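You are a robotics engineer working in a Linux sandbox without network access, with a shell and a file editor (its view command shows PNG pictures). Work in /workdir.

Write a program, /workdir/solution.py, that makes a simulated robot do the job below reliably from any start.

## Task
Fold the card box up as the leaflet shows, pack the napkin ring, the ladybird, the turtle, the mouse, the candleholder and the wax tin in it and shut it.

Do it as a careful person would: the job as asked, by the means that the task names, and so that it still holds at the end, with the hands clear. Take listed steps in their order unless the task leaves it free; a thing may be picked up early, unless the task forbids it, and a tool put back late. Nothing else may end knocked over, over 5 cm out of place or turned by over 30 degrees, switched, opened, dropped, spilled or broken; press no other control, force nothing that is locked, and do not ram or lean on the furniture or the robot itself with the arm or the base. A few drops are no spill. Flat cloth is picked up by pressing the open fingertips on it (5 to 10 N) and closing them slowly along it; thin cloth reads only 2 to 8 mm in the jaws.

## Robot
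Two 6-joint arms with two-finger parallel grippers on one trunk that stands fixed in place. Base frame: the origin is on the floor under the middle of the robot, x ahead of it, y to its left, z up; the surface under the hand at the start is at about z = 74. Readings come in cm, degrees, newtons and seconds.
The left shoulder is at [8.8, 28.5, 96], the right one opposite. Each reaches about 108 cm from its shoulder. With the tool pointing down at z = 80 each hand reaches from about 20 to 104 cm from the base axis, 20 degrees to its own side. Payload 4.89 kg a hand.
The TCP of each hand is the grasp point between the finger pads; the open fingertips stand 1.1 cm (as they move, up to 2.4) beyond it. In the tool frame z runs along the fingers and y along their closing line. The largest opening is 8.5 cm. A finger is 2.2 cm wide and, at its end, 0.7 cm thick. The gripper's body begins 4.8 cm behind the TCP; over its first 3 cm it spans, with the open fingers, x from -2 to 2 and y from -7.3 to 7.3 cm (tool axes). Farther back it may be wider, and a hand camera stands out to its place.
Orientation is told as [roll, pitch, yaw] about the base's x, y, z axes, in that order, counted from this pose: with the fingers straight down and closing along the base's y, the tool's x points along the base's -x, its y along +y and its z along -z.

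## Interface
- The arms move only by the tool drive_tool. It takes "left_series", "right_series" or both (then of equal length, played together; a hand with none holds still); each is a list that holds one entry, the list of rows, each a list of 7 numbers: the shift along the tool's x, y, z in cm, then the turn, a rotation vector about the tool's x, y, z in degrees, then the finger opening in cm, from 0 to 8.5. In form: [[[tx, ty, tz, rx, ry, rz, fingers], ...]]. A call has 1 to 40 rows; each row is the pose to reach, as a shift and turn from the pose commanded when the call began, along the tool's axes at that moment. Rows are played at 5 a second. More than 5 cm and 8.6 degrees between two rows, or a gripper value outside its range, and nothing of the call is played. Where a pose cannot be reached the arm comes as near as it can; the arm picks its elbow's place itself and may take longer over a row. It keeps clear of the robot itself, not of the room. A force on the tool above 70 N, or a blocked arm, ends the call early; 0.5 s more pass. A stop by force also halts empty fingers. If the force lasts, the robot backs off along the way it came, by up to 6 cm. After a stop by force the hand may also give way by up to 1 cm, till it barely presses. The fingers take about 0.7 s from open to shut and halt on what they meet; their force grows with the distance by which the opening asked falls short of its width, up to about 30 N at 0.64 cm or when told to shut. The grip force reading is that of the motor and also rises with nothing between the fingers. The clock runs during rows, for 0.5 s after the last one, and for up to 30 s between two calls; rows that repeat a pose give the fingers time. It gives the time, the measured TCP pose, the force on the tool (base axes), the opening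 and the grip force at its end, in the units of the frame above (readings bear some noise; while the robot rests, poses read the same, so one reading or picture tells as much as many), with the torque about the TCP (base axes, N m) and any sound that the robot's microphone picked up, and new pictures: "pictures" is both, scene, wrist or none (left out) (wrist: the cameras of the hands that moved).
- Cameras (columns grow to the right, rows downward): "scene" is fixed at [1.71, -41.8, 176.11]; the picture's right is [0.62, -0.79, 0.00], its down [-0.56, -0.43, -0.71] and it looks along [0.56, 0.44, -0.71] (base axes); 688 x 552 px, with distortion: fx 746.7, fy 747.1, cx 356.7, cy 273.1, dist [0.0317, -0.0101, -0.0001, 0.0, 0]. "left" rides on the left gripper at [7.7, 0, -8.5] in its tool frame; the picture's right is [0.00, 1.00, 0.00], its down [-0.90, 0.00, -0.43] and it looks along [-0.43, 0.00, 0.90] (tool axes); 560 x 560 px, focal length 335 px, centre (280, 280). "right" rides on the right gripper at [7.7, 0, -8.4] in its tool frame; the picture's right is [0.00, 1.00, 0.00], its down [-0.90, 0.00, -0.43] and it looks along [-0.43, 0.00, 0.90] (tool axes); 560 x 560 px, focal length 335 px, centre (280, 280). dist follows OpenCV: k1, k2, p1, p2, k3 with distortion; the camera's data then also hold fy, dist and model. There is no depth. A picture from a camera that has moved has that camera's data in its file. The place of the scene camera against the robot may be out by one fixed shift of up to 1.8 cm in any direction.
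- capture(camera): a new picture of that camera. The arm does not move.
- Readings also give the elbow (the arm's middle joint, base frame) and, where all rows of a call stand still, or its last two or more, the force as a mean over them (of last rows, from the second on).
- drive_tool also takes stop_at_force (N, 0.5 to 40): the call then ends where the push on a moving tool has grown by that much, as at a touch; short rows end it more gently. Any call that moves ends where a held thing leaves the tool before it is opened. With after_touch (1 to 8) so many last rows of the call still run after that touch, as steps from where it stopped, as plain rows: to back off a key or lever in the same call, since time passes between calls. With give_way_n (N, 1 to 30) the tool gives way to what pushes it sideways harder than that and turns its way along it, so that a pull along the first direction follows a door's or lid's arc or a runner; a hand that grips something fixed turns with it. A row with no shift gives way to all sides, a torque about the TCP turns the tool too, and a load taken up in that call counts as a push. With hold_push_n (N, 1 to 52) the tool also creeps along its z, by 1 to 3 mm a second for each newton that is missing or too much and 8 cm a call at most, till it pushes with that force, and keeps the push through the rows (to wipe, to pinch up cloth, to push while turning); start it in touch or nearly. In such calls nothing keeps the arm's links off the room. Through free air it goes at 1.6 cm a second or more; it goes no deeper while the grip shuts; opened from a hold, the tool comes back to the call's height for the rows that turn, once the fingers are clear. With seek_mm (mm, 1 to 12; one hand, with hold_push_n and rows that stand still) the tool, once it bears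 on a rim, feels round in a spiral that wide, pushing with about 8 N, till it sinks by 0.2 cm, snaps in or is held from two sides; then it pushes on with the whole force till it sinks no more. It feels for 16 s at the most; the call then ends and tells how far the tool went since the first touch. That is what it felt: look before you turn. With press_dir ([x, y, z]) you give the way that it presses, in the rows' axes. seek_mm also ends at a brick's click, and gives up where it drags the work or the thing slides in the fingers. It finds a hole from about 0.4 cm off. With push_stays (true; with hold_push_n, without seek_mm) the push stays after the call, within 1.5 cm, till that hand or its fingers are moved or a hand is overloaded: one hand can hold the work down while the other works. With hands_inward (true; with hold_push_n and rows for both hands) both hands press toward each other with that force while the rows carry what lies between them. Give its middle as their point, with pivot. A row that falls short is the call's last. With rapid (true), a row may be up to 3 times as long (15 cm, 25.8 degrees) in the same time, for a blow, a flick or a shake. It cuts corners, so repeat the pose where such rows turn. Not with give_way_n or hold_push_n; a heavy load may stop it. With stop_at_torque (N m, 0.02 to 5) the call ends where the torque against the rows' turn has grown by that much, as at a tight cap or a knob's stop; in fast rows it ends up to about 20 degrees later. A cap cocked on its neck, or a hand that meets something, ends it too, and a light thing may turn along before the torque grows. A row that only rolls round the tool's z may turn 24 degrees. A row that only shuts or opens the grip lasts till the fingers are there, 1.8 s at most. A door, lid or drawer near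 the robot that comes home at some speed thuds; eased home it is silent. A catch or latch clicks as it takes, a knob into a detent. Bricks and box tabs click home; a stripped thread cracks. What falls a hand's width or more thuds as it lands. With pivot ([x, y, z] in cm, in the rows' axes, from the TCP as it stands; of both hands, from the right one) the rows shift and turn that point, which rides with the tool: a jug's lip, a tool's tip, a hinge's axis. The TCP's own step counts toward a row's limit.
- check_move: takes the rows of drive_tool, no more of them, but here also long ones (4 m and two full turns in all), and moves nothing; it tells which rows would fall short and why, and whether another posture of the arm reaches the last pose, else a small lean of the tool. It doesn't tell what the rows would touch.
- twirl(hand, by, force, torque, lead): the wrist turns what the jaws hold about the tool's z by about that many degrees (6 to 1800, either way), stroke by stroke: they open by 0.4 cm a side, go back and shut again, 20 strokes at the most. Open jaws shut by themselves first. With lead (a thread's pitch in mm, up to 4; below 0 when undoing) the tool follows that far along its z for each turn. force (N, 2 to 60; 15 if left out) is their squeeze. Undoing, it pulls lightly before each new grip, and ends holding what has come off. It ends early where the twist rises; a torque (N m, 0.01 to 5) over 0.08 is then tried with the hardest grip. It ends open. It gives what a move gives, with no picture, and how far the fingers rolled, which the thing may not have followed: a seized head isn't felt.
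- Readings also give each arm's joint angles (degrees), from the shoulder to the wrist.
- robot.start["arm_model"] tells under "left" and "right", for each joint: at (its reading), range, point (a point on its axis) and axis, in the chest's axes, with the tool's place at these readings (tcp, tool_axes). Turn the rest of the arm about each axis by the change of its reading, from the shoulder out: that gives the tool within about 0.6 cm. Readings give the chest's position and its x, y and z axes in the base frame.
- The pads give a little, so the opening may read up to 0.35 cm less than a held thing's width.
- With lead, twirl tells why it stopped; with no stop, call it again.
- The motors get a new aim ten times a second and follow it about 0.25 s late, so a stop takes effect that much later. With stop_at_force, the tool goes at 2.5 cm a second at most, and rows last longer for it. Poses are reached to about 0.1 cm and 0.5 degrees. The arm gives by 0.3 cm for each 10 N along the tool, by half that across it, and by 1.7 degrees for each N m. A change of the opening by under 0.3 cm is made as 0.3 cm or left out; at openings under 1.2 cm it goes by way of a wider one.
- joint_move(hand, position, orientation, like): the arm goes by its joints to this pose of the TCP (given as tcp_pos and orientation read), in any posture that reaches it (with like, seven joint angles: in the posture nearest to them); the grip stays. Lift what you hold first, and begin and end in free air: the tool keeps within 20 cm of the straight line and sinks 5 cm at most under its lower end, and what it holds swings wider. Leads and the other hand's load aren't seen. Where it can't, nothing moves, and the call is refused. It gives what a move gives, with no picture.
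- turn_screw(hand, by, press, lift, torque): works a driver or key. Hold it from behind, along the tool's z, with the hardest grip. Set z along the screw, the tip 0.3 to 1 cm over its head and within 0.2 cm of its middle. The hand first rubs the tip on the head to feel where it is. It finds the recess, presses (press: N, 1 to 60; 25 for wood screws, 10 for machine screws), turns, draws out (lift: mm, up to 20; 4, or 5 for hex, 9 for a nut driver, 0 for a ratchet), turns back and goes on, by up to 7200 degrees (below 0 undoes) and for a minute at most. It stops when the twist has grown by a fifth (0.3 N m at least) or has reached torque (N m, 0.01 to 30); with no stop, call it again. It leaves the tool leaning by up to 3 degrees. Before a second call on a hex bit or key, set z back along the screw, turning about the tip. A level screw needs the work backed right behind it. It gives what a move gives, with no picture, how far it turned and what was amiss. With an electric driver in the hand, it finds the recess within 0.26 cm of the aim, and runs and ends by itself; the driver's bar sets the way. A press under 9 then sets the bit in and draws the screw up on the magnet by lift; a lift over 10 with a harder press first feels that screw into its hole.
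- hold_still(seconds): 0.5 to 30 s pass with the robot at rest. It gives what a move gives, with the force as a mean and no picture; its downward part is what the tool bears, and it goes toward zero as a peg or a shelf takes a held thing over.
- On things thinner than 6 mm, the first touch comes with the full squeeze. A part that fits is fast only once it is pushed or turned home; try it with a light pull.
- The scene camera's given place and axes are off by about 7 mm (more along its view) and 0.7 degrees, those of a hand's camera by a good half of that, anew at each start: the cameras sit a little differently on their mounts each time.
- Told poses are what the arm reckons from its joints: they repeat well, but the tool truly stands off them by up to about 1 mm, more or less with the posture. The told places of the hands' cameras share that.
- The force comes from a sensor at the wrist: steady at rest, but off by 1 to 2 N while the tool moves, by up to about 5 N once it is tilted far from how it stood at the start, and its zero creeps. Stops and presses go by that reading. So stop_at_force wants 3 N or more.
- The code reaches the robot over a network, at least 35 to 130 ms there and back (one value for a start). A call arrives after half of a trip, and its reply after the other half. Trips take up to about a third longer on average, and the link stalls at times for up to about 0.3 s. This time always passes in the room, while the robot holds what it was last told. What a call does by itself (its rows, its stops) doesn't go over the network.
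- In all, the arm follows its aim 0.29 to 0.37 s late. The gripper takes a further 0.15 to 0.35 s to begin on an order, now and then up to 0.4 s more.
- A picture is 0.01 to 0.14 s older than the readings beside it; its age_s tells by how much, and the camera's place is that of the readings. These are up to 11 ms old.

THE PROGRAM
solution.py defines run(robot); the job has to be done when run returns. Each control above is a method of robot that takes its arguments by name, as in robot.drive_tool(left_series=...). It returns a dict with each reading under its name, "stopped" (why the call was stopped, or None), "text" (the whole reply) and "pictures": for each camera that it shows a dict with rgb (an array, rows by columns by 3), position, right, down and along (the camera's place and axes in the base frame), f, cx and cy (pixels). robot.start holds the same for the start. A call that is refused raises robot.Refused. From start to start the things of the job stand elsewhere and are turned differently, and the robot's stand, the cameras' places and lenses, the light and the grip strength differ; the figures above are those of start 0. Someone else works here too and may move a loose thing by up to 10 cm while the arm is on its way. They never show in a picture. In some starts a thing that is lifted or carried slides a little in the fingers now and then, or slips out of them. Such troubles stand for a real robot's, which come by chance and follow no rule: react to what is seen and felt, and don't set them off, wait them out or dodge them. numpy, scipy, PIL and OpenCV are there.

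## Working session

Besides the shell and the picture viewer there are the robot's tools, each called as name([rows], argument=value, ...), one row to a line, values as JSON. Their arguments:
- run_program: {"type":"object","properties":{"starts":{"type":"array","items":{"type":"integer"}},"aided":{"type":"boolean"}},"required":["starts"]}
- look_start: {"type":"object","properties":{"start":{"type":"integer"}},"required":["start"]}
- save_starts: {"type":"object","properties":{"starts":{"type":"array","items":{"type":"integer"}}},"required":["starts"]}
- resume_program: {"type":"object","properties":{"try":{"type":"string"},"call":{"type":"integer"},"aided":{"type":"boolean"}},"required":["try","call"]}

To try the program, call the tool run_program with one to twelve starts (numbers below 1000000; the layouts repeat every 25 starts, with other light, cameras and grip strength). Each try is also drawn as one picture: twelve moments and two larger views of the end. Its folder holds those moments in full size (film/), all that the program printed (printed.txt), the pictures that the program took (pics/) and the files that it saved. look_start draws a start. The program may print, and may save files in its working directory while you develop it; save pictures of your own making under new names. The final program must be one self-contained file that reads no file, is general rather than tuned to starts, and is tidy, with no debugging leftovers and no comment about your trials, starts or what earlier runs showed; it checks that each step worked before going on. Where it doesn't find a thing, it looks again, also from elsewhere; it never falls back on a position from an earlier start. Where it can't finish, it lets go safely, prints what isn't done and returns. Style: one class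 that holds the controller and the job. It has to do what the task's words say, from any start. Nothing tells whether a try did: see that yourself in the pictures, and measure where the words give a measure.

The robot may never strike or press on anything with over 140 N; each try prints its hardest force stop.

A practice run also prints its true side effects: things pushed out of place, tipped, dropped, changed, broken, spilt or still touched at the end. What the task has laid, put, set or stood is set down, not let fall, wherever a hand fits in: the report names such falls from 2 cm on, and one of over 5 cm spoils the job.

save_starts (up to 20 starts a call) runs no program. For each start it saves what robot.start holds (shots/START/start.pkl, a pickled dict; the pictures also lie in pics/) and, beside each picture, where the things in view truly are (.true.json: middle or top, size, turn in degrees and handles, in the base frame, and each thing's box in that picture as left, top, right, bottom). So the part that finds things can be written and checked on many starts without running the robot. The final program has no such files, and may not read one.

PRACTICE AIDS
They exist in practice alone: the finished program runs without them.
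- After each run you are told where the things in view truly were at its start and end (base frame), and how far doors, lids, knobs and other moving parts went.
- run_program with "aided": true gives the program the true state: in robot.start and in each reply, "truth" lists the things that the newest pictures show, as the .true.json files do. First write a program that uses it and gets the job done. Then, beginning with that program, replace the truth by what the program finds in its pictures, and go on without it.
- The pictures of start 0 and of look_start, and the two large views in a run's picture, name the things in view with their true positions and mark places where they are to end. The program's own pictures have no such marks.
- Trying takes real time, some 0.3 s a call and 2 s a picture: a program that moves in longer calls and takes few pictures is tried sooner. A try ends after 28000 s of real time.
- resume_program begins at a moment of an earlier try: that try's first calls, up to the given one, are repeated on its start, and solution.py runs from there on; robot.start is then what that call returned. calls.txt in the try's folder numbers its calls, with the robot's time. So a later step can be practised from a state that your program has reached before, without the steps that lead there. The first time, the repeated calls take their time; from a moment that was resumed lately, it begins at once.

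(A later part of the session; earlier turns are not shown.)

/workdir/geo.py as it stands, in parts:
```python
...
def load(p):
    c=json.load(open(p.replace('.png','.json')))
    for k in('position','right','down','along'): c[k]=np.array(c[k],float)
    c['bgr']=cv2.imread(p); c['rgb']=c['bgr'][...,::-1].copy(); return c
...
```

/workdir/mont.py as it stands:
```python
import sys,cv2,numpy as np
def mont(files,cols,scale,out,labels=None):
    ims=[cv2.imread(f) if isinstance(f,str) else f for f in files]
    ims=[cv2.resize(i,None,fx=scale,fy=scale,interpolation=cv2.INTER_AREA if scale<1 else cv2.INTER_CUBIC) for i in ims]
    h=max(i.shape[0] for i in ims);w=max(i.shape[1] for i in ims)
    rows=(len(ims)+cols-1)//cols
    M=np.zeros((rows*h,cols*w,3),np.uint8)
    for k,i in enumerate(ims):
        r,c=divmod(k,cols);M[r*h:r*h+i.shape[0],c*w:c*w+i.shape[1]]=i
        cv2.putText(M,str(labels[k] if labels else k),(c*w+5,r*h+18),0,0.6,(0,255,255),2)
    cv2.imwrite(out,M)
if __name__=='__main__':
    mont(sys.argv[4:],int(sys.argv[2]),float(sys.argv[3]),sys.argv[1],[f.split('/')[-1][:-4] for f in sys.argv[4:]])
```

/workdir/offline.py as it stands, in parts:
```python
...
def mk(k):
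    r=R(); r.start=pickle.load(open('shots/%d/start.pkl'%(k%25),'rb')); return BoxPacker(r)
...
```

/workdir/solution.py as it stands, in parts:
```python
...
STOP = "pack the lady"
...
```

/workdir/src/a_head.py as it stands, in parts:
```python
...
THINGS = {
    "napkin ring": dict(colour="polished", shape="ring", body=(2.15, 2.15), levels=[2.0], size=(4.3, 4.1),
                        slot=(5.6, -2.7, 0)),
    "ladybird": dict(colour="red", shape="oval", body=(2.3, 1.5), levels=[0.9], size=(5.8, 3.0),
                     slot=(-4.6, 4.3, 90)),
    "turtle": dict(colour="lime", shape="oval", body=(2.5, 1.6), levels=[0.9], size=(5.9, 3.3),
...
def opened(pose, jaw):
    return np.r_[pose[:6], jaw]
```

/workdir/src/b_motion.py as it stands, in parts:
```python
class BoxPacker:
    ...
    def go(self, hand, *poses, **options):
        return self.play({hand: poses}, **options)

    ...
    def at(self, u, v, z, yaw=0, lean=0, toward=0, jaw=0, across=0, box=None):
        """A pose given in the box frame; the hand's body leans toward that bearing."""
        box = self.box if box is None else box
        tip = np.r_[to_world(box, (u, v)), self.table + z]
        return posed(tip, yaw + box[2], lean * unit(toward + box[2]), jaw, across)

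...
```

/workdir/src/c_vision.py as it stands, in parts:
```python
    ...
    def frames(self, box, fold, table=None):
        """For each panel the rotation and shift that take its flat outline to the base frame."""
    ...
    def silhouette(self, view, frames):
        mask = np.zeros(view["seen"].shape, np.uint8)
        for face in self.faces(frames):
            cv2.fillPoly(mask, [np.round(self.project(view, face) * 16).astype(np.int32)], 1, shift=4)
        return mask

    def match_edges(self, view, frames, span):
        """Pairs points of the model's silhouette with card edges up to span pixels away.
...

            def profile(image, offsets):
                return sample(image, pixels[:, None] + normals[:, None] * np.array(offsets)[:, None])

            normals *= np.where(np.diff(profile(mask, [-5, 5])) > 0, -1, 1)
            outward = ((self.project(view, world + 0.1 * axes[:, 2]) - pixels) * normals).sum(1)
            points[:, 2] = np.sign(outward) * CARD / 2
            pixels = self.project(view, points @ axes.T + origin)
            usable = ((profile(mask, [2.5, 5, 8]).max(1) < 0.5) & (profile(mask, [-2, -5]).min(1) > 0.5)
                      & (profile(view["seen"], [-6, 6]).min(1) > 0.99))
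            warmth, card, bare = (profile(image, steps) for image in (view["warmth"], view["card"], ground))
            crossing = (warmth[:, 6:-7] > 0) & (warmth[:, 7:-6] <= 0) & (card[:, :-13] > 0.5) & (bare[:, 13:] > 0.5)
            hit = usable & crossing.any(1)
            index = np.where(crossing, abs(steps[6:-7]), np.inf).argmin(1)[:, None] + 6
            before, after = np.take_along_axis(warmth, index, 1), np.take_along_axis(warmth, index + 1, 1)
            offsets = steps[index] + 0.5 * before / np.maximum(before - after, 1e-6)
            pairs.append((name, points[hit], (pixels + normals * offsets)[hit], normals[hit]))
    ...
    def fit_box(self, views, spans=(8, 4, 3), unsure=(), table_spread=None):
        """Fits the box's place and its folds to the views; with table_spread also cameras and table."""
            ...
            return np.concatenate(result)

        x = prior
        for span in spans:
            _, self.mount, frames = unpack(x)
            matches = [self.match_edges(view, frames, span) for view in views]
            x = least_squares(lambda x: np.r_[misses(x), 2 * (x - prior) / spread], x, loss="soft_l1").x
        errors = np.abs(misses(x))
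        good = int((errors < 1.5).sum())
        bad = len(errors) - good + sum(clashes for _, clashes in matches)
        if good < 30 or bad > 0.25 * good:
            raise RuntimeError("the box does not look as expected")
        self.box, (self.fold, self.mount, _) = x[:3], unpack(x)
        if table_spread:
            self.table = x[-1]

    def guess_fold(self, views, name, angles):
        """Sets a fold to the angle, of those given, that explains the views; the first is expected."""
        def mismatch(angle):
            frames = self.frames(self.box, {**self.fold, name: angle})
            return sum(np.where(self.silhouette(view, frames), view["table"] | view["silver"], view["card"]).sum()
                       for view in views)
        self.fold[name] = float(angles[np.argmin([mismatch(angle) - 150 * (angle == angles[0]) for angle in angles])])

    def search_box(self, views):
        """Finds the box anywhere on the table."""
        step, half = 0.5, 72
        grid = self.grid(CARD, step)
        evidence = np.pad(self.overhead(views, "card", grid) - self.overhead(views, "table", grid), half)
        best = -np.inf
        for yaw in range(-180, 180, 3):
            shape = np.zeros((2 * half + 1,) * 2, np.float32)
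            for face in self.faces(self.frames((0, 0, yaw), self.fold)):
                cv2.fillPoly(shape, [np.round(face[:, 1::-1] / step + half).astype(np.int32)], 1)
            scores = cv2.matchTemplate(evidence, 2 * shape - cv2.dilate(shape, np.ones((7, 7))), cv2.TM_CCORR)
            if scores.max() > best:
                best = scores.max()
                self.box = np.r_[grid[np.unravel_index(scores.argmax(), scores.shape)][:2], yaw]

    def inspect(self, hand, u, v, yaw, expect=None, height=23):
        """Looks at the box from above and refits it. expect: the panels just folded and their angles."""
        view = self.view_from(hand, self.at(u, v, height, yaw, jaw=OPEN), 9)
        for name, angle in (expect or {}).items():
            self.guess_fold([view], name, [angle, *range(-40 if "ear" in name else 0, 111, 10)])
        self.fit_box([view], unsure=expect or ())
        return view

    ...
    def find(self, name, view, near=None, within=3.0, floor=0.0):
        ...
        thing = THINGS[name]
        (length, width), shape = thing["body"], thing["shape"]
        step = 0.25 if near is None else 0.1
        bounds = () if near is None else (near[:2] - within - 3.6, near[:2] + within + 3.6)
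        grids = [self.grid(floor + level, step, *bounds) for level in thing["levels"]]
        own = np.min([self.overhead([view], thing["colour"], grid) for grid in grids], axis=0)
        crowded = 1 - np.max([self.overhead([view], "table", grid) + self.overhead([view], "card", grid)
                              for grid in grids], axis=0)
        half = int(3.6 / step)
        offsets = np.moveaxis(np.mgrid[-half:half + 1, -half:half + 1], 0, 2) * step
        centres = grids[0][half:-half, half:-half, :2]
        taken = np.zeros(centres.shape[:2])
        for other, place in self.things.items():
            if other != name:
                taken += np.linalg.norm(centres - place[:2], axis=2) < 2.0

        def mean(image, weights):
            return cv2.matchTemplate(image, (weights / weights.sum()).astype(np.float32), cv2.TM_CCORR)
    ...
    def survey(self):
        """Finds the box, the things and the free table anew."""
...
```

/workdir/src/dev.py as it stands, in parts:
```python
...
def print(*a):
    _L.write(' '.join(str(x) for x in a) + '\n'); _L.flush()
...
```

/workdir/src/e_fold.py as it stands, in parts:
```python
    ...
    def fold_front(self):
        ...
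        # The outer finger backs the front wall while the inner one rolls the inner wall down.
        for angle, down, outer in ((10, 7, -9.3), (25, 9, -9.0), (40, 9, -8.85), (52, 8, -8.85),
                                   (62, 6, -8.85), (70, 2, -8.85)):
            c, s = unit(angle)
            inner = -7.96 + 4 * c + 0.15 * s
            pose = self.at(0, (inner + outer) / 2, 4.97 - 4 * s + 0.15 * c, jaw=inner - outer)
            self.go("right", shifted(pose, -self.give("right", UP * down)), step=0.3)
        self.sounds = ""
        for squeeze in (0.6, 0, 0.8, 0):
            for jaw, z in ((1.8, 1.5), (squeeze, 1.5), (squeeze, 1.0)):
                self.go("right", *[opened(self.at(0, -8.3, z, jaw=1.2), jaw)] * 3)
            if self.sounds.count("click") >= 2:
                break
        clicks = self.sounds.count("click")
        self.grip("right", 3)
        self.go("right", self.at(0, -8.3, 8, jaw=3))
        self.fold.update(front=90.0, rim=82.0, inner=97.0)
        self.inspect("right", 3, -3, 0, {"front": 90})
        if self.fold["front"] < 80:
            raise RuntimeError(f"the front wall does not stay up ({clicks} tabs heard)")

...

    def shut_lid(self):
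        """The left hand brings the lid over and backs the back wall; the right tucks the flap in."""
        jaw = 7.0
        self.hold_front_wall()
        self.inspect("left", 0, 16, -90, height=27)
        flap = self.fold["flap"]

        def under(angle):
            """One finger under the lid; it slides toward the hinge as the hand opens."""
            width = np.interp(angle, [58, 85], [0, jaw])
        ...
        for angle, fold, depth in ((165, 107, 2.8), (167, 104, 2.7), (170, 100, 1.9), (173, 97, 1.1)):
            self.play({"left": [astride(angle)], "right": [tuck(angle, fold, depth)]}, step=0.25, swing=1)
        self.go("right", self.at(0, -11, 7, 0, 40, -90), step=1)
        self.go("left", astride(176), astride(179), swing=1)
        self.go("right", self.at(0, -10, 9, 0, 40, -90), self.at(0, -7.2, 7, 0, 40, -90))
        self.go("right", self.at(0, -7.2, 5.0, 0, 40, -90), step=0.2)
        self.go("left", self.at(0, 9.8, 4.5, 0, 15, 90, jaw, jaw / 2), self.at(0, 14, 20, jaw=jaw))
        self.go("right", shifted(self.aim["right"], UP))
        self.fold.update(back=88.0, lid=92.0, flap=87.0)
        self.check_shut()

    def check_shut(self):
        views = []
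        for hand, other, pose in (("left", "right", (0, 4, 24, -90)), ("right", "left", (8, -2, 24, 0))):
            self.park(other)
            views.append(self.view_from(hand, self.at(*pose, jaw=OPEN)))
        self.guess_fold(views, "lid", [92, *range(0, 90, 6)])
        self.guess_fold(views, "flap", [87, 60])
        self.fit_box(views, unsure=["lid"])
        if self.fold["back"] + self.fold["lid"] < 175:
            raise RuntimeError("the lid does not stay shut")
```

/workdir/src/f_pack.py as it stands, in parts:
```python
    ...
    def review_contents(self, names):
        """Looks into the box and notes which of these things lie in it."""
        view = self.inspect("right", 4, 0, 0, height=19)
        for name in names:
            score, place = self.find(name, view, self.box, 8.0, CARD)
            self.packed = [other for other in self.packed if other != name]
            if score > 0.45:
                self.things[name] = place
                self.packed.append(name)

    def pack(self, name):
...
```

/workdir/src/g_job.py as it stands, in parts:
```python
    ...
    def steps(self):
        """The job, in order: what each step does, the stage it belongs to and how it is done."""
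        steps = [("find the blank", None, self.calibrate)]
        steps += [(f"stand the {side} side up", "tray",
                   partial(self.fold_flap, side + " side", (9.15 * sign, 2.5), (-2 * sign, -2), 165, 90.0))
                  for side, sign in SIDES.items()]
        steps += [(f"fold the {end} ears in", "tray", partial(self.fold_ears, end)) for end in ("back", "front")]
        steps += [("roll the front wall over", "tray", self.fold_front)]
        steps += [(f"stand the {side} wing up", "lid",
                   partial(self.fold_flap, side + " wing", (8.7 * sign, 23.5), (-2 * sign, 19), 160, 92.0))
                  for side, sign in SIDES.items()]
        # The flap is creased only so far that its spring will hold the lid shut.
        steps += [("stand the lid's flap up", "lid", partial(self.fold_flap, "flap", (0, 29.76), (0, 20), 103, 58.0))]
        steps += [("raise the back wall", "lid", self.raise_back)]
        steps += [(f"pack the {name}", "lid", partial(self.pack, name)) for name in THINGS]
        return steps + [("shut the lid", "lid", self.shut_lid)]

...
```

```bash
cd /workdir && ./L 150 | tail -n +24
```

```text
   STOP 181 stopped in row 3 (right hand): the held thing left the tool; the commanded pose is now the measured one
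      #181 t375 stopped in row 3 (right hand): the held thing left the tool; the commanded pose is now the measured one r[ 0.   -6.9   2.52] F[-1.8 -2
      #182 t377  l[0.03 5.07 0.66] F[-0.4  4.2 35.9] g2.07 r[-0.16 -6.83  2.11] F[-0.1 -0.4  3.1] g3.94  IW=34 LFE=92 RFE=92
   STOP 183 stopped in row 2 (right hand): the held thing left the tool; the commanded pose is now the measured one
      #183 t379 stopped in row 2 (right hand): the held thing left the tool; the commanded pose is now the measured one r[-0.06 -7.38  1.58] F[-0.9  1
      #184 t380  l[0.07 5.06 0.65] F[ 0.6  2.9 35.5] g2.07 r[-0.1  -7.23  1.62] F[ 0.  -0.1  2. ] g3.54  FW=90 IW=44 LFE=90 RFE=90
      #185 t382  r[-0.13 -7.48  1.37] F[-1.  -0.   3.4] g3.03  IW=51
      #186 t384  r[-0.13 -7.72  1.33] F[-1.7 -2.4  1.9] g2.55  IW=58
      #187 t385  r[-0.17 -7.98  1.4 ] F[ 0.6 10.   0.2] g2.24  FW=89 IW=64 WT=95
      #188 t387  r[-0.12 -8.51  1.61] F[-3.3 -5.6  0.6] g1.16  FW=90 IW=107 WT=69
      #189 t388  r[-0.11 -8.55  1.6 ] F[-5.8 -7.9 10.9] g1.09  IW=108
      #190 t389  r[-0.08 -8.36  1.56] F[ 0.4 -0.7 -0.2] g1.80  IW=109
      #191 t391  r[-0.03 -8.6   1.52] F[ 0.2 -5.2  0.2] g0.92  IW=110 WT=71
      #192 t392  r[-0.02 -8.59  1.52] F[-2.3 -8.3  7.5] g0.92  
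      #193 t394  r[-0.04 -8.3   1.6 ] F[-0.4 -0.2 -0.5] g1.80  IW=103 WT=76
      #194 t395  r[-0.04 -8.56  1.51] F[-1.1 -6.4  0.5] g0.95  IW=102 WT=78
   TEXT 195 heard: click, click
      #195 t396  r[-0.03 -8.56  1.32] F[-0.2 -5.9  5.3] g0.92  IW=100 WT=80
      #196 t399  r[ 0.02 -8.6   1.39] F[ 0.  -0.5  0. ] g2.99  IW=99
   #200 t404 fit [70.37 12.84 -1.67] front=89  err [-0.03  0.04 -0.67] | LS=91 RS=90
#200 t404 stand the near wing up
   #208 t414 fit [70.33 12.84 -1.5 ]   err [-0.07  0.03 -0.5 ] | 
   #208 t414 survey [70.33 12.84 -1.5 ] edge 58.5 c(75,-22) l(64,-10) n(68,-29) t(85,-27) w(74,-13) m(86,-12)
   #208 t414 drag [70.33 12.84 -1.5 ] [69.51 10.95 -0.5 ] [69.1 10.   0. ] 4
      #210 t422  l[-0.03 25.    0.84] F[ 0.5  1.1 -1.3] g0.00  
      #212 t429  r[-0.13  3.    1.33] F[-1.1 -1.6 -0.8] g0.00  
      #213 t431  l[-0.   24.99  0.26] F[ 0.5  1.2 18.3] g0.00  
      #214 t432  r[-0.18  2.94  0.37] F[ 0.6 -0.6 10.1] g0.00  
      #215 t434  l[-1.75 22.4   0.25] F[ 3.5  7.3 16.2] g0.00 r[-1.4   0.17  0.33] F[ 3.5  2.6 11.1] g0.00  
      #216 t436  l[-0.07 25.23  2.81] F[-0.1 -0.2 -0.7] g0.00 r[-0.31  3.    3.09] F[ 0.8 -0.6 -0.8] g0.00  
   #224 t444 fit [69.2  10.65 -0.49]   err [-0.    0.05 -0.49] | 
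   #224 t444 survey [69.2  10.65 -0.49] edge 58.5 c(75,-22) l(64,-10) n(68,-29) t(85,-27) w(74,-13) m(86,-12)
      #226 t453  r[ 1.9  19.01  1.36] F[ 0.1 -0.7  0.2] g0.00  
      #227 t456  r[ 1.83 18.92  0.34] F[ 5.6 -0.8 27.2] g0.00  
   #230 t461 fit [69.23 10.77 -0.5 ]   err [ 0.03  0.17 -0.5 ] | 
      #231 t464  l[-14.34  23.43   0.4 ] F[ 1.3  0.6 -0.1] g0.00  
      #232 t466  l[-13.26  23.5   -0.72] F[-14.9   1.5  -0.5] g0.00  LLW=1
      #233 t467  l[-13.24  23.52  -0.72] F[-14.5  -0.2   0. ] g0.00  
      #234 t469  l[-13.15  23.57  -0.24] F[-13.9  -0.3  -1.4] g0.00  LLW=8
      #235 t471  l[-13.03  23.53   0.32] F[-12.7   2.1  -2.3] g0.00  LLW=16
      #236 t473  l[-12.76  23.58   0.91] F[-14.9   2.3   0.8] g0.00  LLW=25
      #237 t475  l[-12.35  23.57   1.53] F[-13.7   2.4   3.2] g0.00  LLW=36
      #238 t477  l[-11.44  23.58   2.41] F[-11.3   1.8   6.8] g0.00  LLW=54
      #239 t479  l[-14.99  23.53   1.55] F[-0.5 -0.2 -0.1] g0.00  LLW=24
      #240 t480  l[-14.69  23.43   0.03] F[-1.4  0.4 -1.3] g0.00  
      #241 t488  l[-6.34 23.48  1.16] F[-4.2  1.   1.4] g0.00  LLW=160
   #246 t500 fit [69.19 10.79 -1.06] NW=93  err [-0.02  0.19 -0.06] | LLW=93
#246 t500 stand the far wing up
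      #248 t505  r[-2.1  18.93  1.32] F[0.2 0.7 0.1] g0.00  
      #249 t507  r[-2.08 18.94  0.33] F[-2.   0.8 26.5] g0.00  
   #252 t510 fit [69.05 10.74 -1.08]   err [-0.05  0.14 -0.08] | 
      #253 t513  l[14.2  23.51  0.57] F[-1.3  0.5 -1.2] g0.00  
      #254 t515  l[13.19 23.48 -0.01] F[14.1 -1.   8.9] g0.00  
      #255 t516  l[13.16 23.48 -0.01] F[12.5 -0.3  2.2] g0.00  
      #256 t518  l[13.1  23.5   0.43] F[10.7  2.1 -2. ] g0.00  RLW=6
      #257 t520  l[12.95 23.53  1.  ] F[13.1  1.9 -2.6] g0.00  RLW=15
      #258 t522  l[12.67 23.54  1.56] F[15.   1.5 -0.1] g0.00  RLW=24
      #259 t524  l[12.24 23.53  2.25] F[15.1  1.4  3.3] g0.00  RLW=35
      #260 t526  l[11.38 23.54  3.14] F[13.   1.5  8.1] g0.00  RLW=54
      #261 t527  l[14.87 23.49  1.79] F[ 0.  -0.1 -0.2] g0.00  RLW=23
      #262 t528  l[14.58 23.5  -0.01] F[ 0.1 -0.1  0.3] g0.00  
      #263 t537  l[ 6.22 23.51  1.16] F[2.2 0.4 3.5] g0.00  RLW=162
   #268 t547 fit [69.05 10.7  -0.71] FW=95  err [-0.06  0.1   0.29] | RLW=94
#268 t547 stand the lid's flap up
      #270 t552  r[-0.13 19.93  1.36] F[ 0.6 -0.3 -0.4] g0.00  
      #271 t554  r[-0.15 19.92  0.35] F[ 0.3 -5.7 28.3] g0.00  
   #274 t557 fit [69.01 10.67 -0.72]   err [-0.09  0.17  0.28] | 
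      #275 t562  l[-0.03 35.33  0.6 ] F[ 0.1  0.2 -0.7] g0.00  
      #276 t565  l[-0.02 34.14 -0.02] F[ 1.1 12.5  8.4] g0.00  
      #277 t566  l[-0.02 34.09 -0.01] F[-1.9 13.4  0.6] g0.00  
      #278 t567  l[-0.04 34.04  0.45] F[-1.8 13.6 -0.7] g0.00  LF=7
      #279 t569  l[-0.03 33.91  1.  ] F[-0.8 13.2 -1.2] g0.00  LF=15
      #280 t571  l[-0.02 33.63  1.66] F[-1.6 15.6  2.5] g0.00  LF=25
      #281 t573  l[-0.02 33.28  2.27] F[-0.5 13.7  4.4] g0.00  LF=36
      #282 t575  l[-0.01 32.41  3.11] F[-1.  12.2 10. ] g0.00  LF=54
      #283 t577  l[-0.08 35.99  1.75] F[-0.1 -0.4  0.4] g0.00  LF=24
      #284 t578  l[-0.06 35.65 -0.03] F[-0.8 -0.9  2.2] g0.00  
      #285 t583  l[-0.05 30.35  2.31] F[-0.   3.4 -1.4] g0.00  LF=101
   #290 t595 fit [69.01 10.6  -0.75] flap=57  err [0.01 0.11 0.25] | LF=58
#290 t595 raise the back wall
      #293 t603  r[-0.14 -7.9   5.28] F[ 0.6 -0.2 12.8] g0.00  
   #296 t606 fit [68.98 10.51 -0.67] back=0  err [-0.02  0.01  0.33] | 
      #298 t612  l[-0.09 31.03  1.9 ] F[-1.7 -3.7  4.9] g2.48  
      #299 t614  l[-0.01 30.85  1.83] F[-0.7 -7.3  5.3] g0.27  LF=56
   #307 t632 fit [68.99 10.51 -0.62] back=24  err [-0.02  0.11  0.38] | IW=98 WT=81
#307 t632 pack the napkin ring
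   #311 t640 find napkin ring 0.51 [ 67.5 -28.9   0. ] err [-0.1  0.1] -23 z75.0 tilt 0
      #314 t646  r[ -1.18 -39.43   0.97] F[0.1 1.2 1.1] g6.43  lid=2
      #315 t648  r[ -1.18 -39.43   0.59] F[-0.   1.1  1.3] g4.28  
   #315 t648 picked napkin ring right sq [ 67.5  -28.9   76.69   0.    -0.    -0.     0.  ] w 4.28
      #318 t661  r[ 5.53 -2.73  2.06] F[0.5 0.8 1.3] g4.28  BW=22
      #319 t664 stopped in row 13 (right hand): the force on the tool changed by as much as was asked; the commanded pose now lies on the row's line, 
   #319 t664 release [ 5.53 -2.68  0.43] [-0.5  0.   0.1] w 4.28 F [0.8, -0.6, 1.1]
      #320 t666  r[ 5.53 -2.68  1.03] F[1.1 0.6 2.1] g5.03  
   #324 t670 fit [68.93 10.57 -0.71]   err [0.03 0.17 0.29] | 
   #324 t670 find napkin ring 0.50 [74.63  7.87  0.  ] err [-0.07  0.07] -22 z75.3 tilt 0
The box is packed and shut.
#330 t682 real 276 err [0.03 0.17 0.29] | 
```

```bash
cd /workdir && ls runs/042_start3/pics | grep png | tail -5 | tr '\n' ' '; python3 mont.py v/a.png 3 0.8 $(ls runs/042_start3/pics/*.png | tail -3)
```

```text
337_left.png 343_left.png 355_left.png 359_right.png 373_right.png 
```

View /workdir/v/a.png

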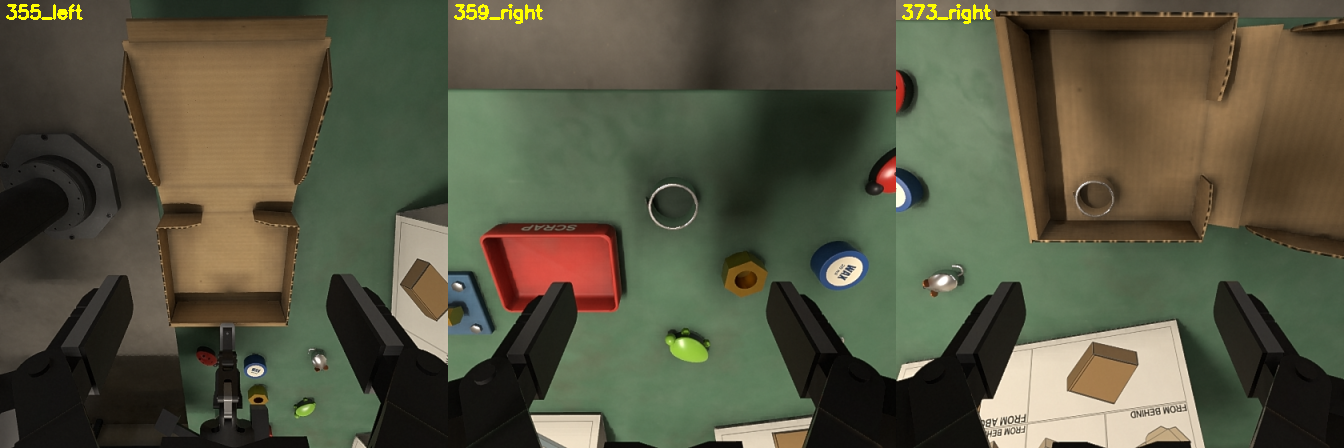

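```bash
cd /workdir && python3 - <<'E'
p='src/e_fold.py'; s=open(p).read()
a=s.index('        for squeeze in (0.6'); b=s.index('            if self.sounds.count("click") >= 2')
s=s[:a]+'''        for light in (0.8, 0.9, 0.7, 0.8, 0.6):
            for jaw, z in ((1.8, 1.0), (1.3, 1.3), (0, 1.5), (light, 1.5), (light, 0.8)):
                self.go("right", *[opened(self.at(0, -8.35, z, jaw=1.2), jaw)] * 3)
'''+s[b:]
s=s.replace("self.go(\"right\", self.at(0, -8.3, 8, jaw=3))","self.go(\"right\", self.at(0, -8.35, 8, jaw=3))")
open(p,'w').write(s)
p='src/c_vision.py'; s=open(p).read()
s=s.replace('''        half = int(3.6 / step)
''','''        if shape == "ring" and near is not None:  # from close by its rim is thin
            own = cv2.dilate(own, np.ones((3, 3)))
        half = int(3.6 / step)
''')
open(p,'w').write(s)
E
TRIES=2 ./mk dev 3 "" 042_start3 307
```

```text
1374 solution.py
```

resume_program(try="042_start3", call=307, aided=true)

```text
start 3: the program ran to its end; ended at 1090 s after 224 calls; force stops 0; side effects: none; picture: runs/043_start3/film.png
truly, at the start (base frame, cm): card box middle [75.4, 12.0, 74.1], turned -6.0 degrees; napkin ring middle [67.6, -29.0, 75.0], turned 23.0 degrees; card box inside top [75.4, 12.2, 74.3], turned -6.0 degrees; ladybird middle [64.8, -10.8, 74.9], turned -47.0 degrees; turtle middle [84.8, -27.3, 74.9], turned -127.0 degrees; mouse middle [85.8, -11.8, 75.0], turned 107.0 degrees; candleholder middle [74.7, -22.2, 75.0], turned 144.0 degrees; wax tin middle [73.8, -13.3, 74.9], turned -23.0 degrees; card box left side middle [63.9, 13.1, 74.1], turned to 0.0 degrees (shut 90.0, open 0.0); card box left back ear middle [65.0, 24.1, 74.1], turned to 0.0 degrees (shut 90.0, open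 0.0); card box left front ear middle [62.8, 1.9, 74.1], turned to -0.0 degrees (shut 90.0, open 0.0); card box left lid wing middle [67.0, 34.9, 74.1], turned to 0.0 degrees (shut 90.0, open 0.0); card box back wall middle [76.5, 23.0, 74.1], turned to -0.0 degrees (shut 90.0, open 0.0); card box lid middle [77.5, 33.5, 74.1], turned to 0.0 degrees (shut 90.0, open 0.0); card box front wall middle [74.3, 1.0, 74.1], turned to -0.0 degrees (shut 90.0, open 0.0); card box wall top middle [74.1, -1.7, 74.1], turned to -0.0 degrees (shut 90.0, open 0.0)
truly, at the end (base frame, cm): tray middle [74.0, -39.5, 75.2], turned -90.0 degrees; card box wall top middle [68.9, 2.0, 79.0], turned to 82.3 degrees (shut 90.0, open 0.0); card box front wall middle [68.9, 1.7, 76.6], turned to 89.5 degrees (shut 90.0, open 0.0); card box back wall middle [69.1, 19.1, 76.6], turned to 87.4 degrees (shut 90.0, open 0.0); card box inner wall middle [68.9, 2.4, 76.7], turned to 97.5 degrees (shut 90.0, open 0.0); card box lid flap middle [68.9, 2.8, 77.0], turned to 86.3 degrees (shut 90.0, open 0.0); card box lid middle [69.0, 11.1, 79.0], turned to 92.6 degrees (shut 90.0, open 0.0); card box left lid wing middle [60.4, 10.9, 77.1], turned to 92.5 degrees (shut 90.0, open 0.0); card box left side middle [59.8, 10.5, 76.6], turned to 90.4 degrees (shut 90.0, open 0.0)
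truly, parts that move: card box left side turns from 90 (shut) to 0 (open) degrees: 0 at the start, 0 to 90.6 on the way, 90.4 at the end; card box left back ear turns from 90 (shut) to 0 (open) degrees: 0 at the start, 0 to 90.1 on the way, 89.4 at the end; card box left front ear turns from 90 (shut) to 0 (open) degrees: -0 at the start, -0 to 95.1 on the way, 89.6 at the end; card box left lid wing turns from 90 (shut) to 0 (open) degrees: 0 at the start, 0 to 159.9 on the way, 92.5 at the end; card box back wall turns from 90 (shut) to 0 (open) degrees: -0 at the start, -0.1 to 90.5 on the way, 87.4 at the end; card box lid turns from 90 (shut) to 0 (open) degrees: 0 at the start, -0.3 to 92.6 on the way, 92.6 at the end; card box front wall turns from 90 (shut) to 0 (open) degrees: -0 at the start, -0.1 to 90.7 on the way, 89.5 at the end; card box wall top turns from 90 (shut) to 0 (open) degrees: -0 at the start, -0 to 98.2 on the way, 82.3 at the end
```

```bash
cd /workdir && ./L 150
```

```text
/workdir/runs/043_start3
#307 t632 pack the napkin ring
   #311 t640 find napkin ring 0.92 [ 67.5 -28.8   0. ] err [-0.1  0.2] -23 z75.0 tilt 0
      #314 t646  r[ -1.14 -39.34   1.04] F[-0.2  1.   1.7] g6.43  FW=90 IW=98 LLW=93 lid=2 LF=56 RLW=94 WT=81
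      #315 t648  r[ -1.14 -39.33   0.65] F[-0.2  0.9  1.9] g4.28  
   #315 t648 picked napkin ring right sq [ 67.5  -28.8   76.69   0.    -0.    -0.     0.  ] w 4.28
      #318 t661  r[ 5.47 -2.77  2.08] F[0.6 1.  1.2] g4.22  LFE=90 LS=90 RBE=85 RFE=90 RS=90
      #319 t664 stopped in row 13 (right hand): the force on the tool changed by as much as was asked; the commanded pose now lies on the row's line, 
   #319 t664 release [ 5.5  -2.74  0.43] [-0.5 -0.1  0.1] w 4.22 F [0.4, -0.7, 1.2]
      #320 t666  r[ 5.5  -2.74  1.03] F[0.7 0.2 2.2] g5.00  
   #324 t670 fit [68.92 10.55 -0.73]   err [-0.09  0.15  0.27] | 
   #324 t670 find napkin ring 0.87 [74.52  7.85  0.  ] err [-0.18  0.15] -15 z75.3 tilt 0
#324 t670 pack the ladybird
   #328 t676 find ladybird 0.94 [ 64.7 -10.7 135. ] err [-0.1  0.1] 2 z74.9 tilt 0
      #331 t683  r[ -4.02 -21.25   0.8 ] F[0.5 1.5 1. ] g5.37  
      #332 t685  r[ -4.02 -21.25   0.51] F[0.3 1.2 2.1] g2.96  
   #332 t685 picked ladybird right sq [ 64.7 -10.7  76.8 -45.   -0.    0.    0. ] w 2.96
      #334 t695  r[-4.57  4.34  1.98] F[0.7 1.2 0.9] g2.96  LBE=90
      #335 t698 stopped in row 13 (right hand): the force on the tool changed by as much as was asked; the commanded pose now lies on the row's line, 
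   #335 t698 release [-4.55  4.33  0.39] [-90.7   0.2   0.1] w 2.96 F [0.0, 0.2, 1.1]
      #336 t700  r[-4.55  4.33  0.9 ] F[0.1 1.4 1.8] g3.71  
   #340 t707 fit [68.93 10.55 -0.72]   err [-0.07  0.15  0.28] | 
   #340 t707 find napkin ring 0.83 [74.53  7.85  0.  ] err [-0.17  0.15] -15 z75.3 tilt 0
   #340 t707 find ladybird 0.79 [64.53 15.15 93.  ] err [0.13 0.45] 5 z75.2 tilt 0
#340 t707 pack the turtle
   #344 t714 find turtle 0.89 [ 85.05 -26.9   48.  ] err [0.25 0.4 ] -5 z74.9 tilt 0
      #347 t720  r[ 16.44 -37.33   0.72] F[0.9 1.  2. ] g5.64  
      #348 t722  r[ 16.45 -37.33   0.41] F[1.1 0.7 2.4] g3.23  
   #348 t722 picked turtle right sq [ 85.05 -26.9   76.77  48.    -0.    -0.     0.  ] w 3.23
      #350 t735  r[0.85 3.59 5.17] F[0.9 1.6 1.1] g3.23  
      #351 t737  r[0.85 3.59 1.89] F[0.2 1.4 1.5] g3.23  
      #352 t740 stopped in row 14 (right hand): the force on the tool changed by as much as was asked; the commanded pose now lies on the row's line, 
   #352 t740 release [0.91 3.64 0.28] [89.1 -0.  -0.1] w 3.23 F [0.5, -0.3, 0.5]
      #353 t742  r[0.9  3.63 0.79] F[0.7 0.7 1.1] g4.01  
   #357 t748 fit [68.91 10.53 -0.72]   err [-0.09  0.13  0.28] | 
   #357 t748 find napkin ring 0.84 [74.51  7.83  0.  ] err [-0.19  0.13] -15 z75.3 tilt 0
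   #357 t748 find ladybird 0.81 [64.51 15.13 93.  ] err [0.11 0.43] 5 z75.2 tilt 0
   #357 t748 find turtle 0.94 [69.81 14.23 93.  ] err [-0.09  0.33] 0 z75.2 tilt 0
#357 t748 pack the mouse
   #361 t755 find mouse 0.80 [ 86. -12. 108.] err [ 0.2 -0.2] 1 z75.0 tilt 0
      #364 t761  r[ 17.35 -22.32   0.78] F[1.2 1.  1.7] g5.44  
      #365 t763  r[ 17.35 -22.32   0.31] F[1.3 1.2 1.6] g0.00  
Trying to pack the mouse: the mouse is not properly in the fingers.
   #376 t775 fit [68.91 10.45 -0.7 ]   err [-0.09  0.04  0.3 ] | 
   #376 t775 survey [68.91 10.45 -0.7 ] edge 58.5 n(75,8) l(65,15) t(70,14) c(75,-22) w(74,-13) m(91,-16)
   #380 t784 find mouse 0.80 [ 90.85 -15.65 108.  ] err [ 0.25 -0.15] 0 z75.0 tilt 0
      #383 t790  r[ 22.22 -25.87   0.77] F[0.6 0.7 2.3] g5.47  
      #384 t792  r[ 22.22 -25.87   0.42] F[0.7 0.6 2.3] g2.69  
   #384 t792 picked mouse right sq [ 90.85 -15.65  76.79 -72.    -0.     0.     0.  ] w 2.69
      #386 t804  r[-0.44 -3.47  1.93] F[0.1 1.1 1.3] g2.69  
      #387 t807 stopped in row 12 (right hand): the force on the tool changed by as much as was asked; the commanded pose now lies on the row's line, 
   #387 t807 release [-0.4  -3.45  0.31] [-90.7  -0.   -0.1] w 2.69 F [0.9, 0.7, 1.4]
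      #388 t809  r[-0.4  -3.44  0.8 ] F[1.  1.6 2.3] g3.54  
   #392 t815 fit [68.91 10.48 -0.72]   err [-0.09  0.07  0.28] | 
   #392 t815 find napkin ring 0.83 [74.61  7.88  0.  ] err [-0.09  0.18] -15 z75.3 tilt 0
   #392 t815 find ladybird 0.73 [64.51 15.18 96.  ] err [0.11 0.48] 8 z75.2 tilt 0
   #392 t815 find turtle 0.94 [69.81 14.18 90.  ] err [-0.09  0.28] -3 z75.2 tilt 0
   #392 t815 find mouse 0.57 [68.41  6.88 93.  ] err [ 0.11 -0.42] 4 z75.3 tilt 0
#392 t815 pack the candleholder
   #396 t822 find candleholder 0.89 [ 74.85 -22.1   57.  ] err [0.15 0.1 ] -87 z75.0 tilt 0
      #399 t828  r[  6.29 -32.46   0.88] F[1.  0.9 2.2] g5.92  
      #400 t830  r[  6.29 -32.46   0.53] F[0.9 1.  1.8] g3.60  
   #400 t830 picked candleholder right sq [ 74.85 -22.1   76.75  -3.    -0.     0.     0.  ] w 3.6
   STOP 401 stopped in row 9 (right hand): the held thing left the tool; the commanded pose is now the measured one
      #401 t832 stopped in row 9 (right hand): the held thing left the tool; the commanded pose is now the measured one r[  6.22 -26.96   3.54] F[0.9 
Trying to pack the candleholder: stopped in row 9 (right hand): the held thing left the tool; the commanded pose is now the measured one.
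      #402 t834  r[  6.29 -32.45   3.36] F[0.5 1.8 1.9] g0.00  
   #402 t834 release [  6.35 -32.5    3.1 ] [-3. -0.  0.] w 0.0 F [0.3, 0.7, 0.6]
      #403 t836  r[  6.29 -32.43   3.38] F[0.3 1.5 1.7] g0.82  
   #416 t850 fit [68.92 10.44 -0.71]   err [-0.08  0.03  0.29] | 
   #416 t850 survey [68.92 10.44 -0.71] edge 58.5 n(75,8) l(65,15) t(70,14) m(68,7) c(76,-17) w(74,-13)
   #420 t858 find candleholder 0.74 [ 76.4 -17.2  57. ] err [-0.1  0. ] -85 z75.0 tilt 0
      #423 t865  r[  7.84 -27.54   0.82] F[0.2 1.  2. ] g5.92  
      #424 t867  r[  7.82 -27.55   0.46] F[0.2 0.7 2.3] g3.60  
   #424 t867 picked candleholder right sq [ 76.4  -17.2   76.75 -63.    -0.     0.     0.  ] w 3.6
      #427 t880  r[5.48 3.42 1.96] F[0.6 0.9 0.1] g3.60  
      #428 t882 stopped in row 12 (right hand): the force on the tool changed by as much as was asked; the commanded pose now lies on the row's line, 
   #428 t882 release [5.48 3.42 0.36] [-0.8  0.1 -0. ] w 3.6 F [0.3, 0.0, 1.3]
      #429 t884  r[5.48 3.42 0.9 ] F[0.5 1.3 2.4] g4.35  
   #433 t888 fit [68.93 10.47 -0.68]   err [-0.07  0.07  0.32] | 
   #433 t888 find napkin ring 0.80 [74.53  7.87  0.  ] err [-0.17  0.17] -15 z75.3 tilt 0
   #433 t888 find ladybird 0.75 [64.53 15.17 96.  ] err [0.13 0.47] 8 z75.2 tilt 0
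   #433 t888 find turtle 0.93 [69.83 14.17 90.  ] err [-0.07  0.27] -3 z75.2 tilt 0
   #433 t888 find mouse 0.53 [68.43  6.87 96.  ] err [ 0.13 -0.43] 7 z75.3 tilt 0
   #433 t888 find candleholder 0.87 [74.53 13.87  0.  ] err [0.13 0.07] -30 z75.3 tilt 0
#433 t888 pack the wax tin
   #437 t895 find wax tin 0.96 [ 73.95 -13.2    0.  ] err [0.15 0.1 ] 23 z74.9 tilt 0
      #440 t901  r[  5.38 -23.58   0.87] F[0.4 1.6 1.5] g6.77  
      #441 t903  r[  5.38 -23.57   0.42] F[0.4 1.5 1.5] g4.35  
   #441 t903 picked wax tin right sq [ 73.95 -13.2   76.64   0.    -0.    -0.     0.  ] w 4.35
      #443 t912  r[-5.39 -2.71  1.95] F[0.5 1.  0.5] g4.35  
      #444 t915 stopped in row 12 (right hand): the force on the tool changed by as much as was asked; the commanded pose now lies on the row's line, 
   #444 t915 release [-5.39 -2.68  0.28] [-0.3 -0.  -0.1] w 4.35 F [0.0, 0.0, 0.8]
      #445 t917  r[-5.39 -2.68  0.85] F[0.3 0.9 1.3] g5.13  
   #449 t922 fit [68.93 10.48 -0.67]   err [-0.07  0.08  0.33] | 
   #449 t922 find napkin ring 0.84 [74.53  7.88  0.  ] err [-0.17  0.18] -15 z75.3 tilt 0
   #449 t922 find ladybird 0.67 [64.53 15.18 96.  ] err [0.13 0.48] 8 z75.2 tilt 0
   #449 t922 find turtle 0.93 [69.83 14.18 90.  ] err [-0.07  0.28] -3 z75.2 tilt 0
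   #449 t922 find mouse 0.56 [68.23  7.08 96.  ] err [-0.07 -0.22] 7 z75.3 tilt 0
   #449 t922 find candleholder 0.86 [74.43 13.78  0.  ] err [ 0.03 -0.02] -30 z75.3 tilt 0
   #449 t922 find wax tin 0.90 [63.23  7.98  0.  ] err [-0.07  0.18] 24 z75.2 tilt 0
#449 t922 shut the lid
      #452 t929  r[-0.06 -7.97  5.25] F[ 0.3  0.1 12. ] g0.00  
   #455 t934 fit [68.97 10.49 -0.64]   err [-0.03  0.09  0.36] | 
      #457 t942  l[-0.03 26.48  1.52] F[-2.7 -4.4  6.6] g0.00  
      #461 t956  l[0.04 5.7  5.58] F[-1.7 -1.3  5.1] g7.07  BW=90 lid=71 RBE=90
      #464 t963  l[0.05 5.68 5.44] F[-1.8  0.6  5.5] g7.07 r[-0.02 -7.57  6.16] F[ 0.6 -2.5  0.4] g0.00  BW=86 lid=79 LF=98 RBE=89
      #465 t964  l[0.04 5.62 5.33] F[-1.  -0.   4.2] g7.07 r[-0.02 -7.74  5.65] F[ 0.5 -2.3 -0.3] g0.00  lid=80 LF=96
      #466 t965  l[0.04 5.54 5.28] F[-2.4  0.9  7.2] g7.11 r[-0.05 -7.95  5.56] F[ 1.  -1.8 -1.2] g0.00  BW=87 lid=82 LF=92
      #467 t966  l[0.03 5.46 5.04] F[-1.2 -0.4  4.8] g7.07 r[-0.08 -8.06  5.55] F[ 0.7  0.1 -0.4] g0.00  BW=87 lid=85
      #469 t970  l[0.05 5.41 4.7 ] F[-1.3 -0.   4. ] g7.07  lid=91 LF=88
      #471 t973  r[-0.06 -7.25  5.29] F[-0.6  0.1  4.7] g0.00  lid=92 LF=87
   #481 t994 FIT FAILED [68.97 10.49 -0.64] err [-0.03  0.09  0.36] | 
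Trying to shut the lid: the box does not look as expected.
   #493 t1007 fit [68.91 10.47 -0.71]   err [-0.09  0.07  0.29] | 
   #493 t1007 survey [68.91 10.47 -0.71] edge 58.5 n(75,8) l(65,15) t(70,14) m(68,7) c(74,14) w(63,8)
      #496 t1015  r[-0.06 -7.9   5.26] F[-0.2  0.8 12.4] g0.00  
   #499 t1020 fit [68.98 10.53 -0.55]   err [-0.02  0.12  0.45] | 
      #501 t1028  l[ 0.01 26.53  1.54] F[-2.5 -4.4  6.3] g0.00  LF=86 WT=82
      #505 t1042  l[0.06 5.67 5.6 ] F[-1.4 -3.2  3.7] g7.04  
      #508 t1048  l[0.05 5.62 5.34] F[-1.4 -2.8  3.5] g7.04 r[-0.01 -7.53  6.09] F[ 0.4  0.  -0.2] g0.00  
      #509 t1050  l[0.05 5.53 5.25] F[-1.3 -2.4  3.3] g7.04 r[-0.02 -7.74  5.66] F[0.5 0.5 0. ] g0.00  
      #510 t1051  l[0.03 5.48 5.13] F[-1.3 -2.3  2.6] g7.04 r[-0.02 -7.93  5.66] F[ 0.2  0.4 -0.3] g0.00  
      #511 t1052  l[0.05 5.44 4.92] F[-1.1 -1.7  2.5] g7.04 r[-0.03 -8.03  5.56] F[ 0.4  1.  -0.2] g0.00  
      #513 t1055  l[0.07 5.43 4.55] F[-0.8 -1.4  1.4] g7.04  
      #515 t1059  r[-0.04 -7.21  5.28] F[-0.7  0.8  5.7] g0.00  
   #525 t1079 FIT FAILED [68.98 10.53 -0.55] err [-0.02  0.12  0.45] | 
Trying to shut the lid: the box does not look as expected.
Not done: shut the lid.
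#531 t1090 real 256 err [-0.02  0.12  0.45] | 
```

```bash
cd /workdir && cat > ff.py <<'E'
from offline import *
import mont
def overlay(s,v):
    im=v['rgb'][...,::-1].copy(); fr=s.frames(s.box,s.fold)
    m=s.silhouette(v,fr); c=cv2.findContours(m,cv2.RETR_LIST,cv2.CHAIN_APPROX_NONE)[0]; cv2.drawContours(im,c,-1,(255,0,255),1)
    pairs,cl=s.match_edges(v,fr,4); print('pairs',sum(len(p[1]) for p in pairs),'clash',cl)
    for _,_,px,_ in pairs:
        for p in px: cv2.circle(im,tuple(np.round(p).astype(int).tolist()),2,(0,255,255),-1)
    k=np.zeros_like(im); k[v['table']]=(0,120,0); k[v['card']]=(0,100,200); k[v['silver']]=(200,200,200)
    return [im[:480],k[:480]]
if __name__=='__main__':
    st,vs=pickle.load(open(sys.argv[1],'rb')); s=mk(0); s.__dict__.update(st); print(s.box,{k:round(v) for k,v in s.fold.items()})
    mont.mont(sum([overlay(s,v) for v in vs],[]),4,0.75,'v/a.png')
E
python3 ff.py runs/043_start3/failfit481.pkl
```

```text
[68.97 10.49 -0.64] {'floor': 0, 'front': 88, 'rim': 79, 'inner': 97, 'back': 88, 'lid': 92, 'flap': 87, 'near side': 90, 'near front ear': 81, 'near back ear': 91, 'near wing': 93, 'far side': 91, 'far front ear': 81, 'far back ear': 87, 'far wing': 95}
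pairs 148 clash 1
pairs 115 clash 0
```

View /workdir/v/a.png

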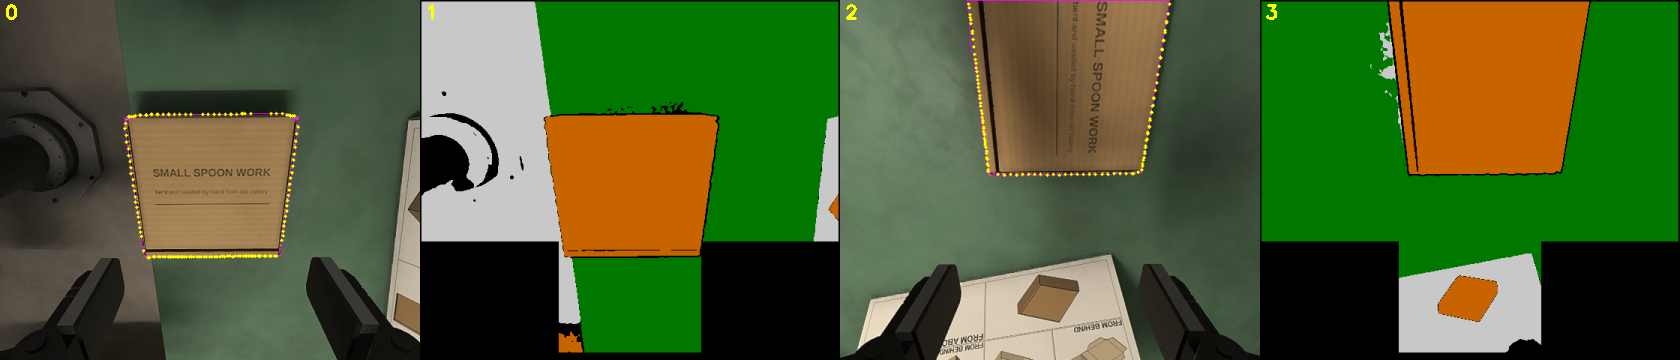

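```bash
cd /workdir && python3 - <<'E'
p='src/c_vision.py'; s=open(p).read()
s=s.replace("profile(mask, [2.5, 5, 8])","profile(mask, [1.8, 5, 8])").replace("(errors < 1.5)","(errors < 2.2)")
a=s.index('    def guess_fold'); b=s.index('    def search_box')
s=s[:a]+'''    def guess_folds(self, views, names, options):
        """Sets folds to the angles, of the options given, that explain the views; the first are expected."""
        def mismatch(angles):
            frames = self.frames(self.box, {**self.fold, **dict(zip(names, angles))})
            return sum(np.where(self.silhouette(view, frames), view["table"] | view["silver"], view["card"]).sum()
                       for view in views) - 150 * (angles is options[0])
        self.fold.update(zip(names, map(float, min(options, key=mismatch))))

'''+s[b:]
s=s.replace('''            self.guess_fold([view], name, [angle, *range(-40 if "ear" in name else 0, 111, 10)])''',
'''            others = range(-40 if name.endswith("ear") else 0, 111, 10)
            self.guess_folds([view], [name], [[option] for option in (angle, *others)])''')
open(p,'w').write(s)
p='src/e_fold.py'; s=open(p).read()
s=s.replace('''    def shut_lid(self):
        """The left hand brings''','''    def swing_lid(self):
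        """The left hand brings''')
s=s.replace('''        self.fold.update(back=88.0, lid=92.0, flap=87.0)
        self.check_shut()

    def check_shut(self):
        views = []
''','''        self.fold.update(back=88.0, lid=92.0, flap=87.0)

    def shut_lid(self):
        if self.fold["back"] + self.fold["lid"] < 175:
            self.swing_lid()
        views = []
''')
a=s.index('        self.guess_fold(views, "lid"'); b=s.index('        if self.fold["back"] + self.fold["lid"] < 175:\n            raise')
s=s[:a]+'''        ajar = [(back, lid, 60) for back in (88, 70, 55, 40, 22) for lid in range(0, 93, 12)]
        self.guess_folds(views, ["back", "lid", "flap"], [(88, 92, 87), (88, 85, 87), (88, 92, 60), *ajar])
        self.fit_box(views, unsure=["lid"])
'''+s[b:]
s=s.replace('''        if self.fold["back"] + self.fold["lid"] < 175:
            raise RuntimeError("the lid does not stay shut")''','''        if self.fold["back"] + self.fold["lid"] < 175 or self.fold["flap"] < 75:
            raise RuntimeError("the lid does not stay shut")''')
s=s.replace('''(0, 4, 24, -90)), ("right", "left", (8, -2, 24, 0))''','''(0, 4, 24, -90)), ("right", "left", (2, -6, 24, 0))''')
open(p,'w').write(s)
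p='src/f_pack.py'; s=open(p).read()
s=s.replace("if score > 0.45:","if score > 0.35:")
s+='''
    def pack_missing(self):
        """Makes sure that all things lie in the box, and packs again what does not."""
        self.review_contents(THINGS)
        for name in THINGS:
            if name not in self.packed:
                self.survey()
                self.pack(name)
'''
open(p,'w').write(s)
p='src/g_job.py'; s=open(p).read()
s=s.replace('return steps + [("shut the lid"','return steps + [("check the contents", "lid", self.pack_missing), ("shut the lid"')
open(p,'w').write(s)
E
cat > S <<'E'
#!/bin/bash
# summary of the last N runs
for d in $(ls -dt /workdir/runs/* | head -${1:-1} | sort); do echo "== $(basename $d)"; grep -E "Trying|drag|any \[|heard|FAILED|FORCE|Error|File|short|Not done|packed and|real|Taking|STOP.*(force|block)" $d/log.txt | grep -v "^      #.*stopped in row" | cut -c1-${2:-170}; done
E
chmod +x S; TRIES=3 ./mk dev 1 ""
```

```text
1384 solution.py
```

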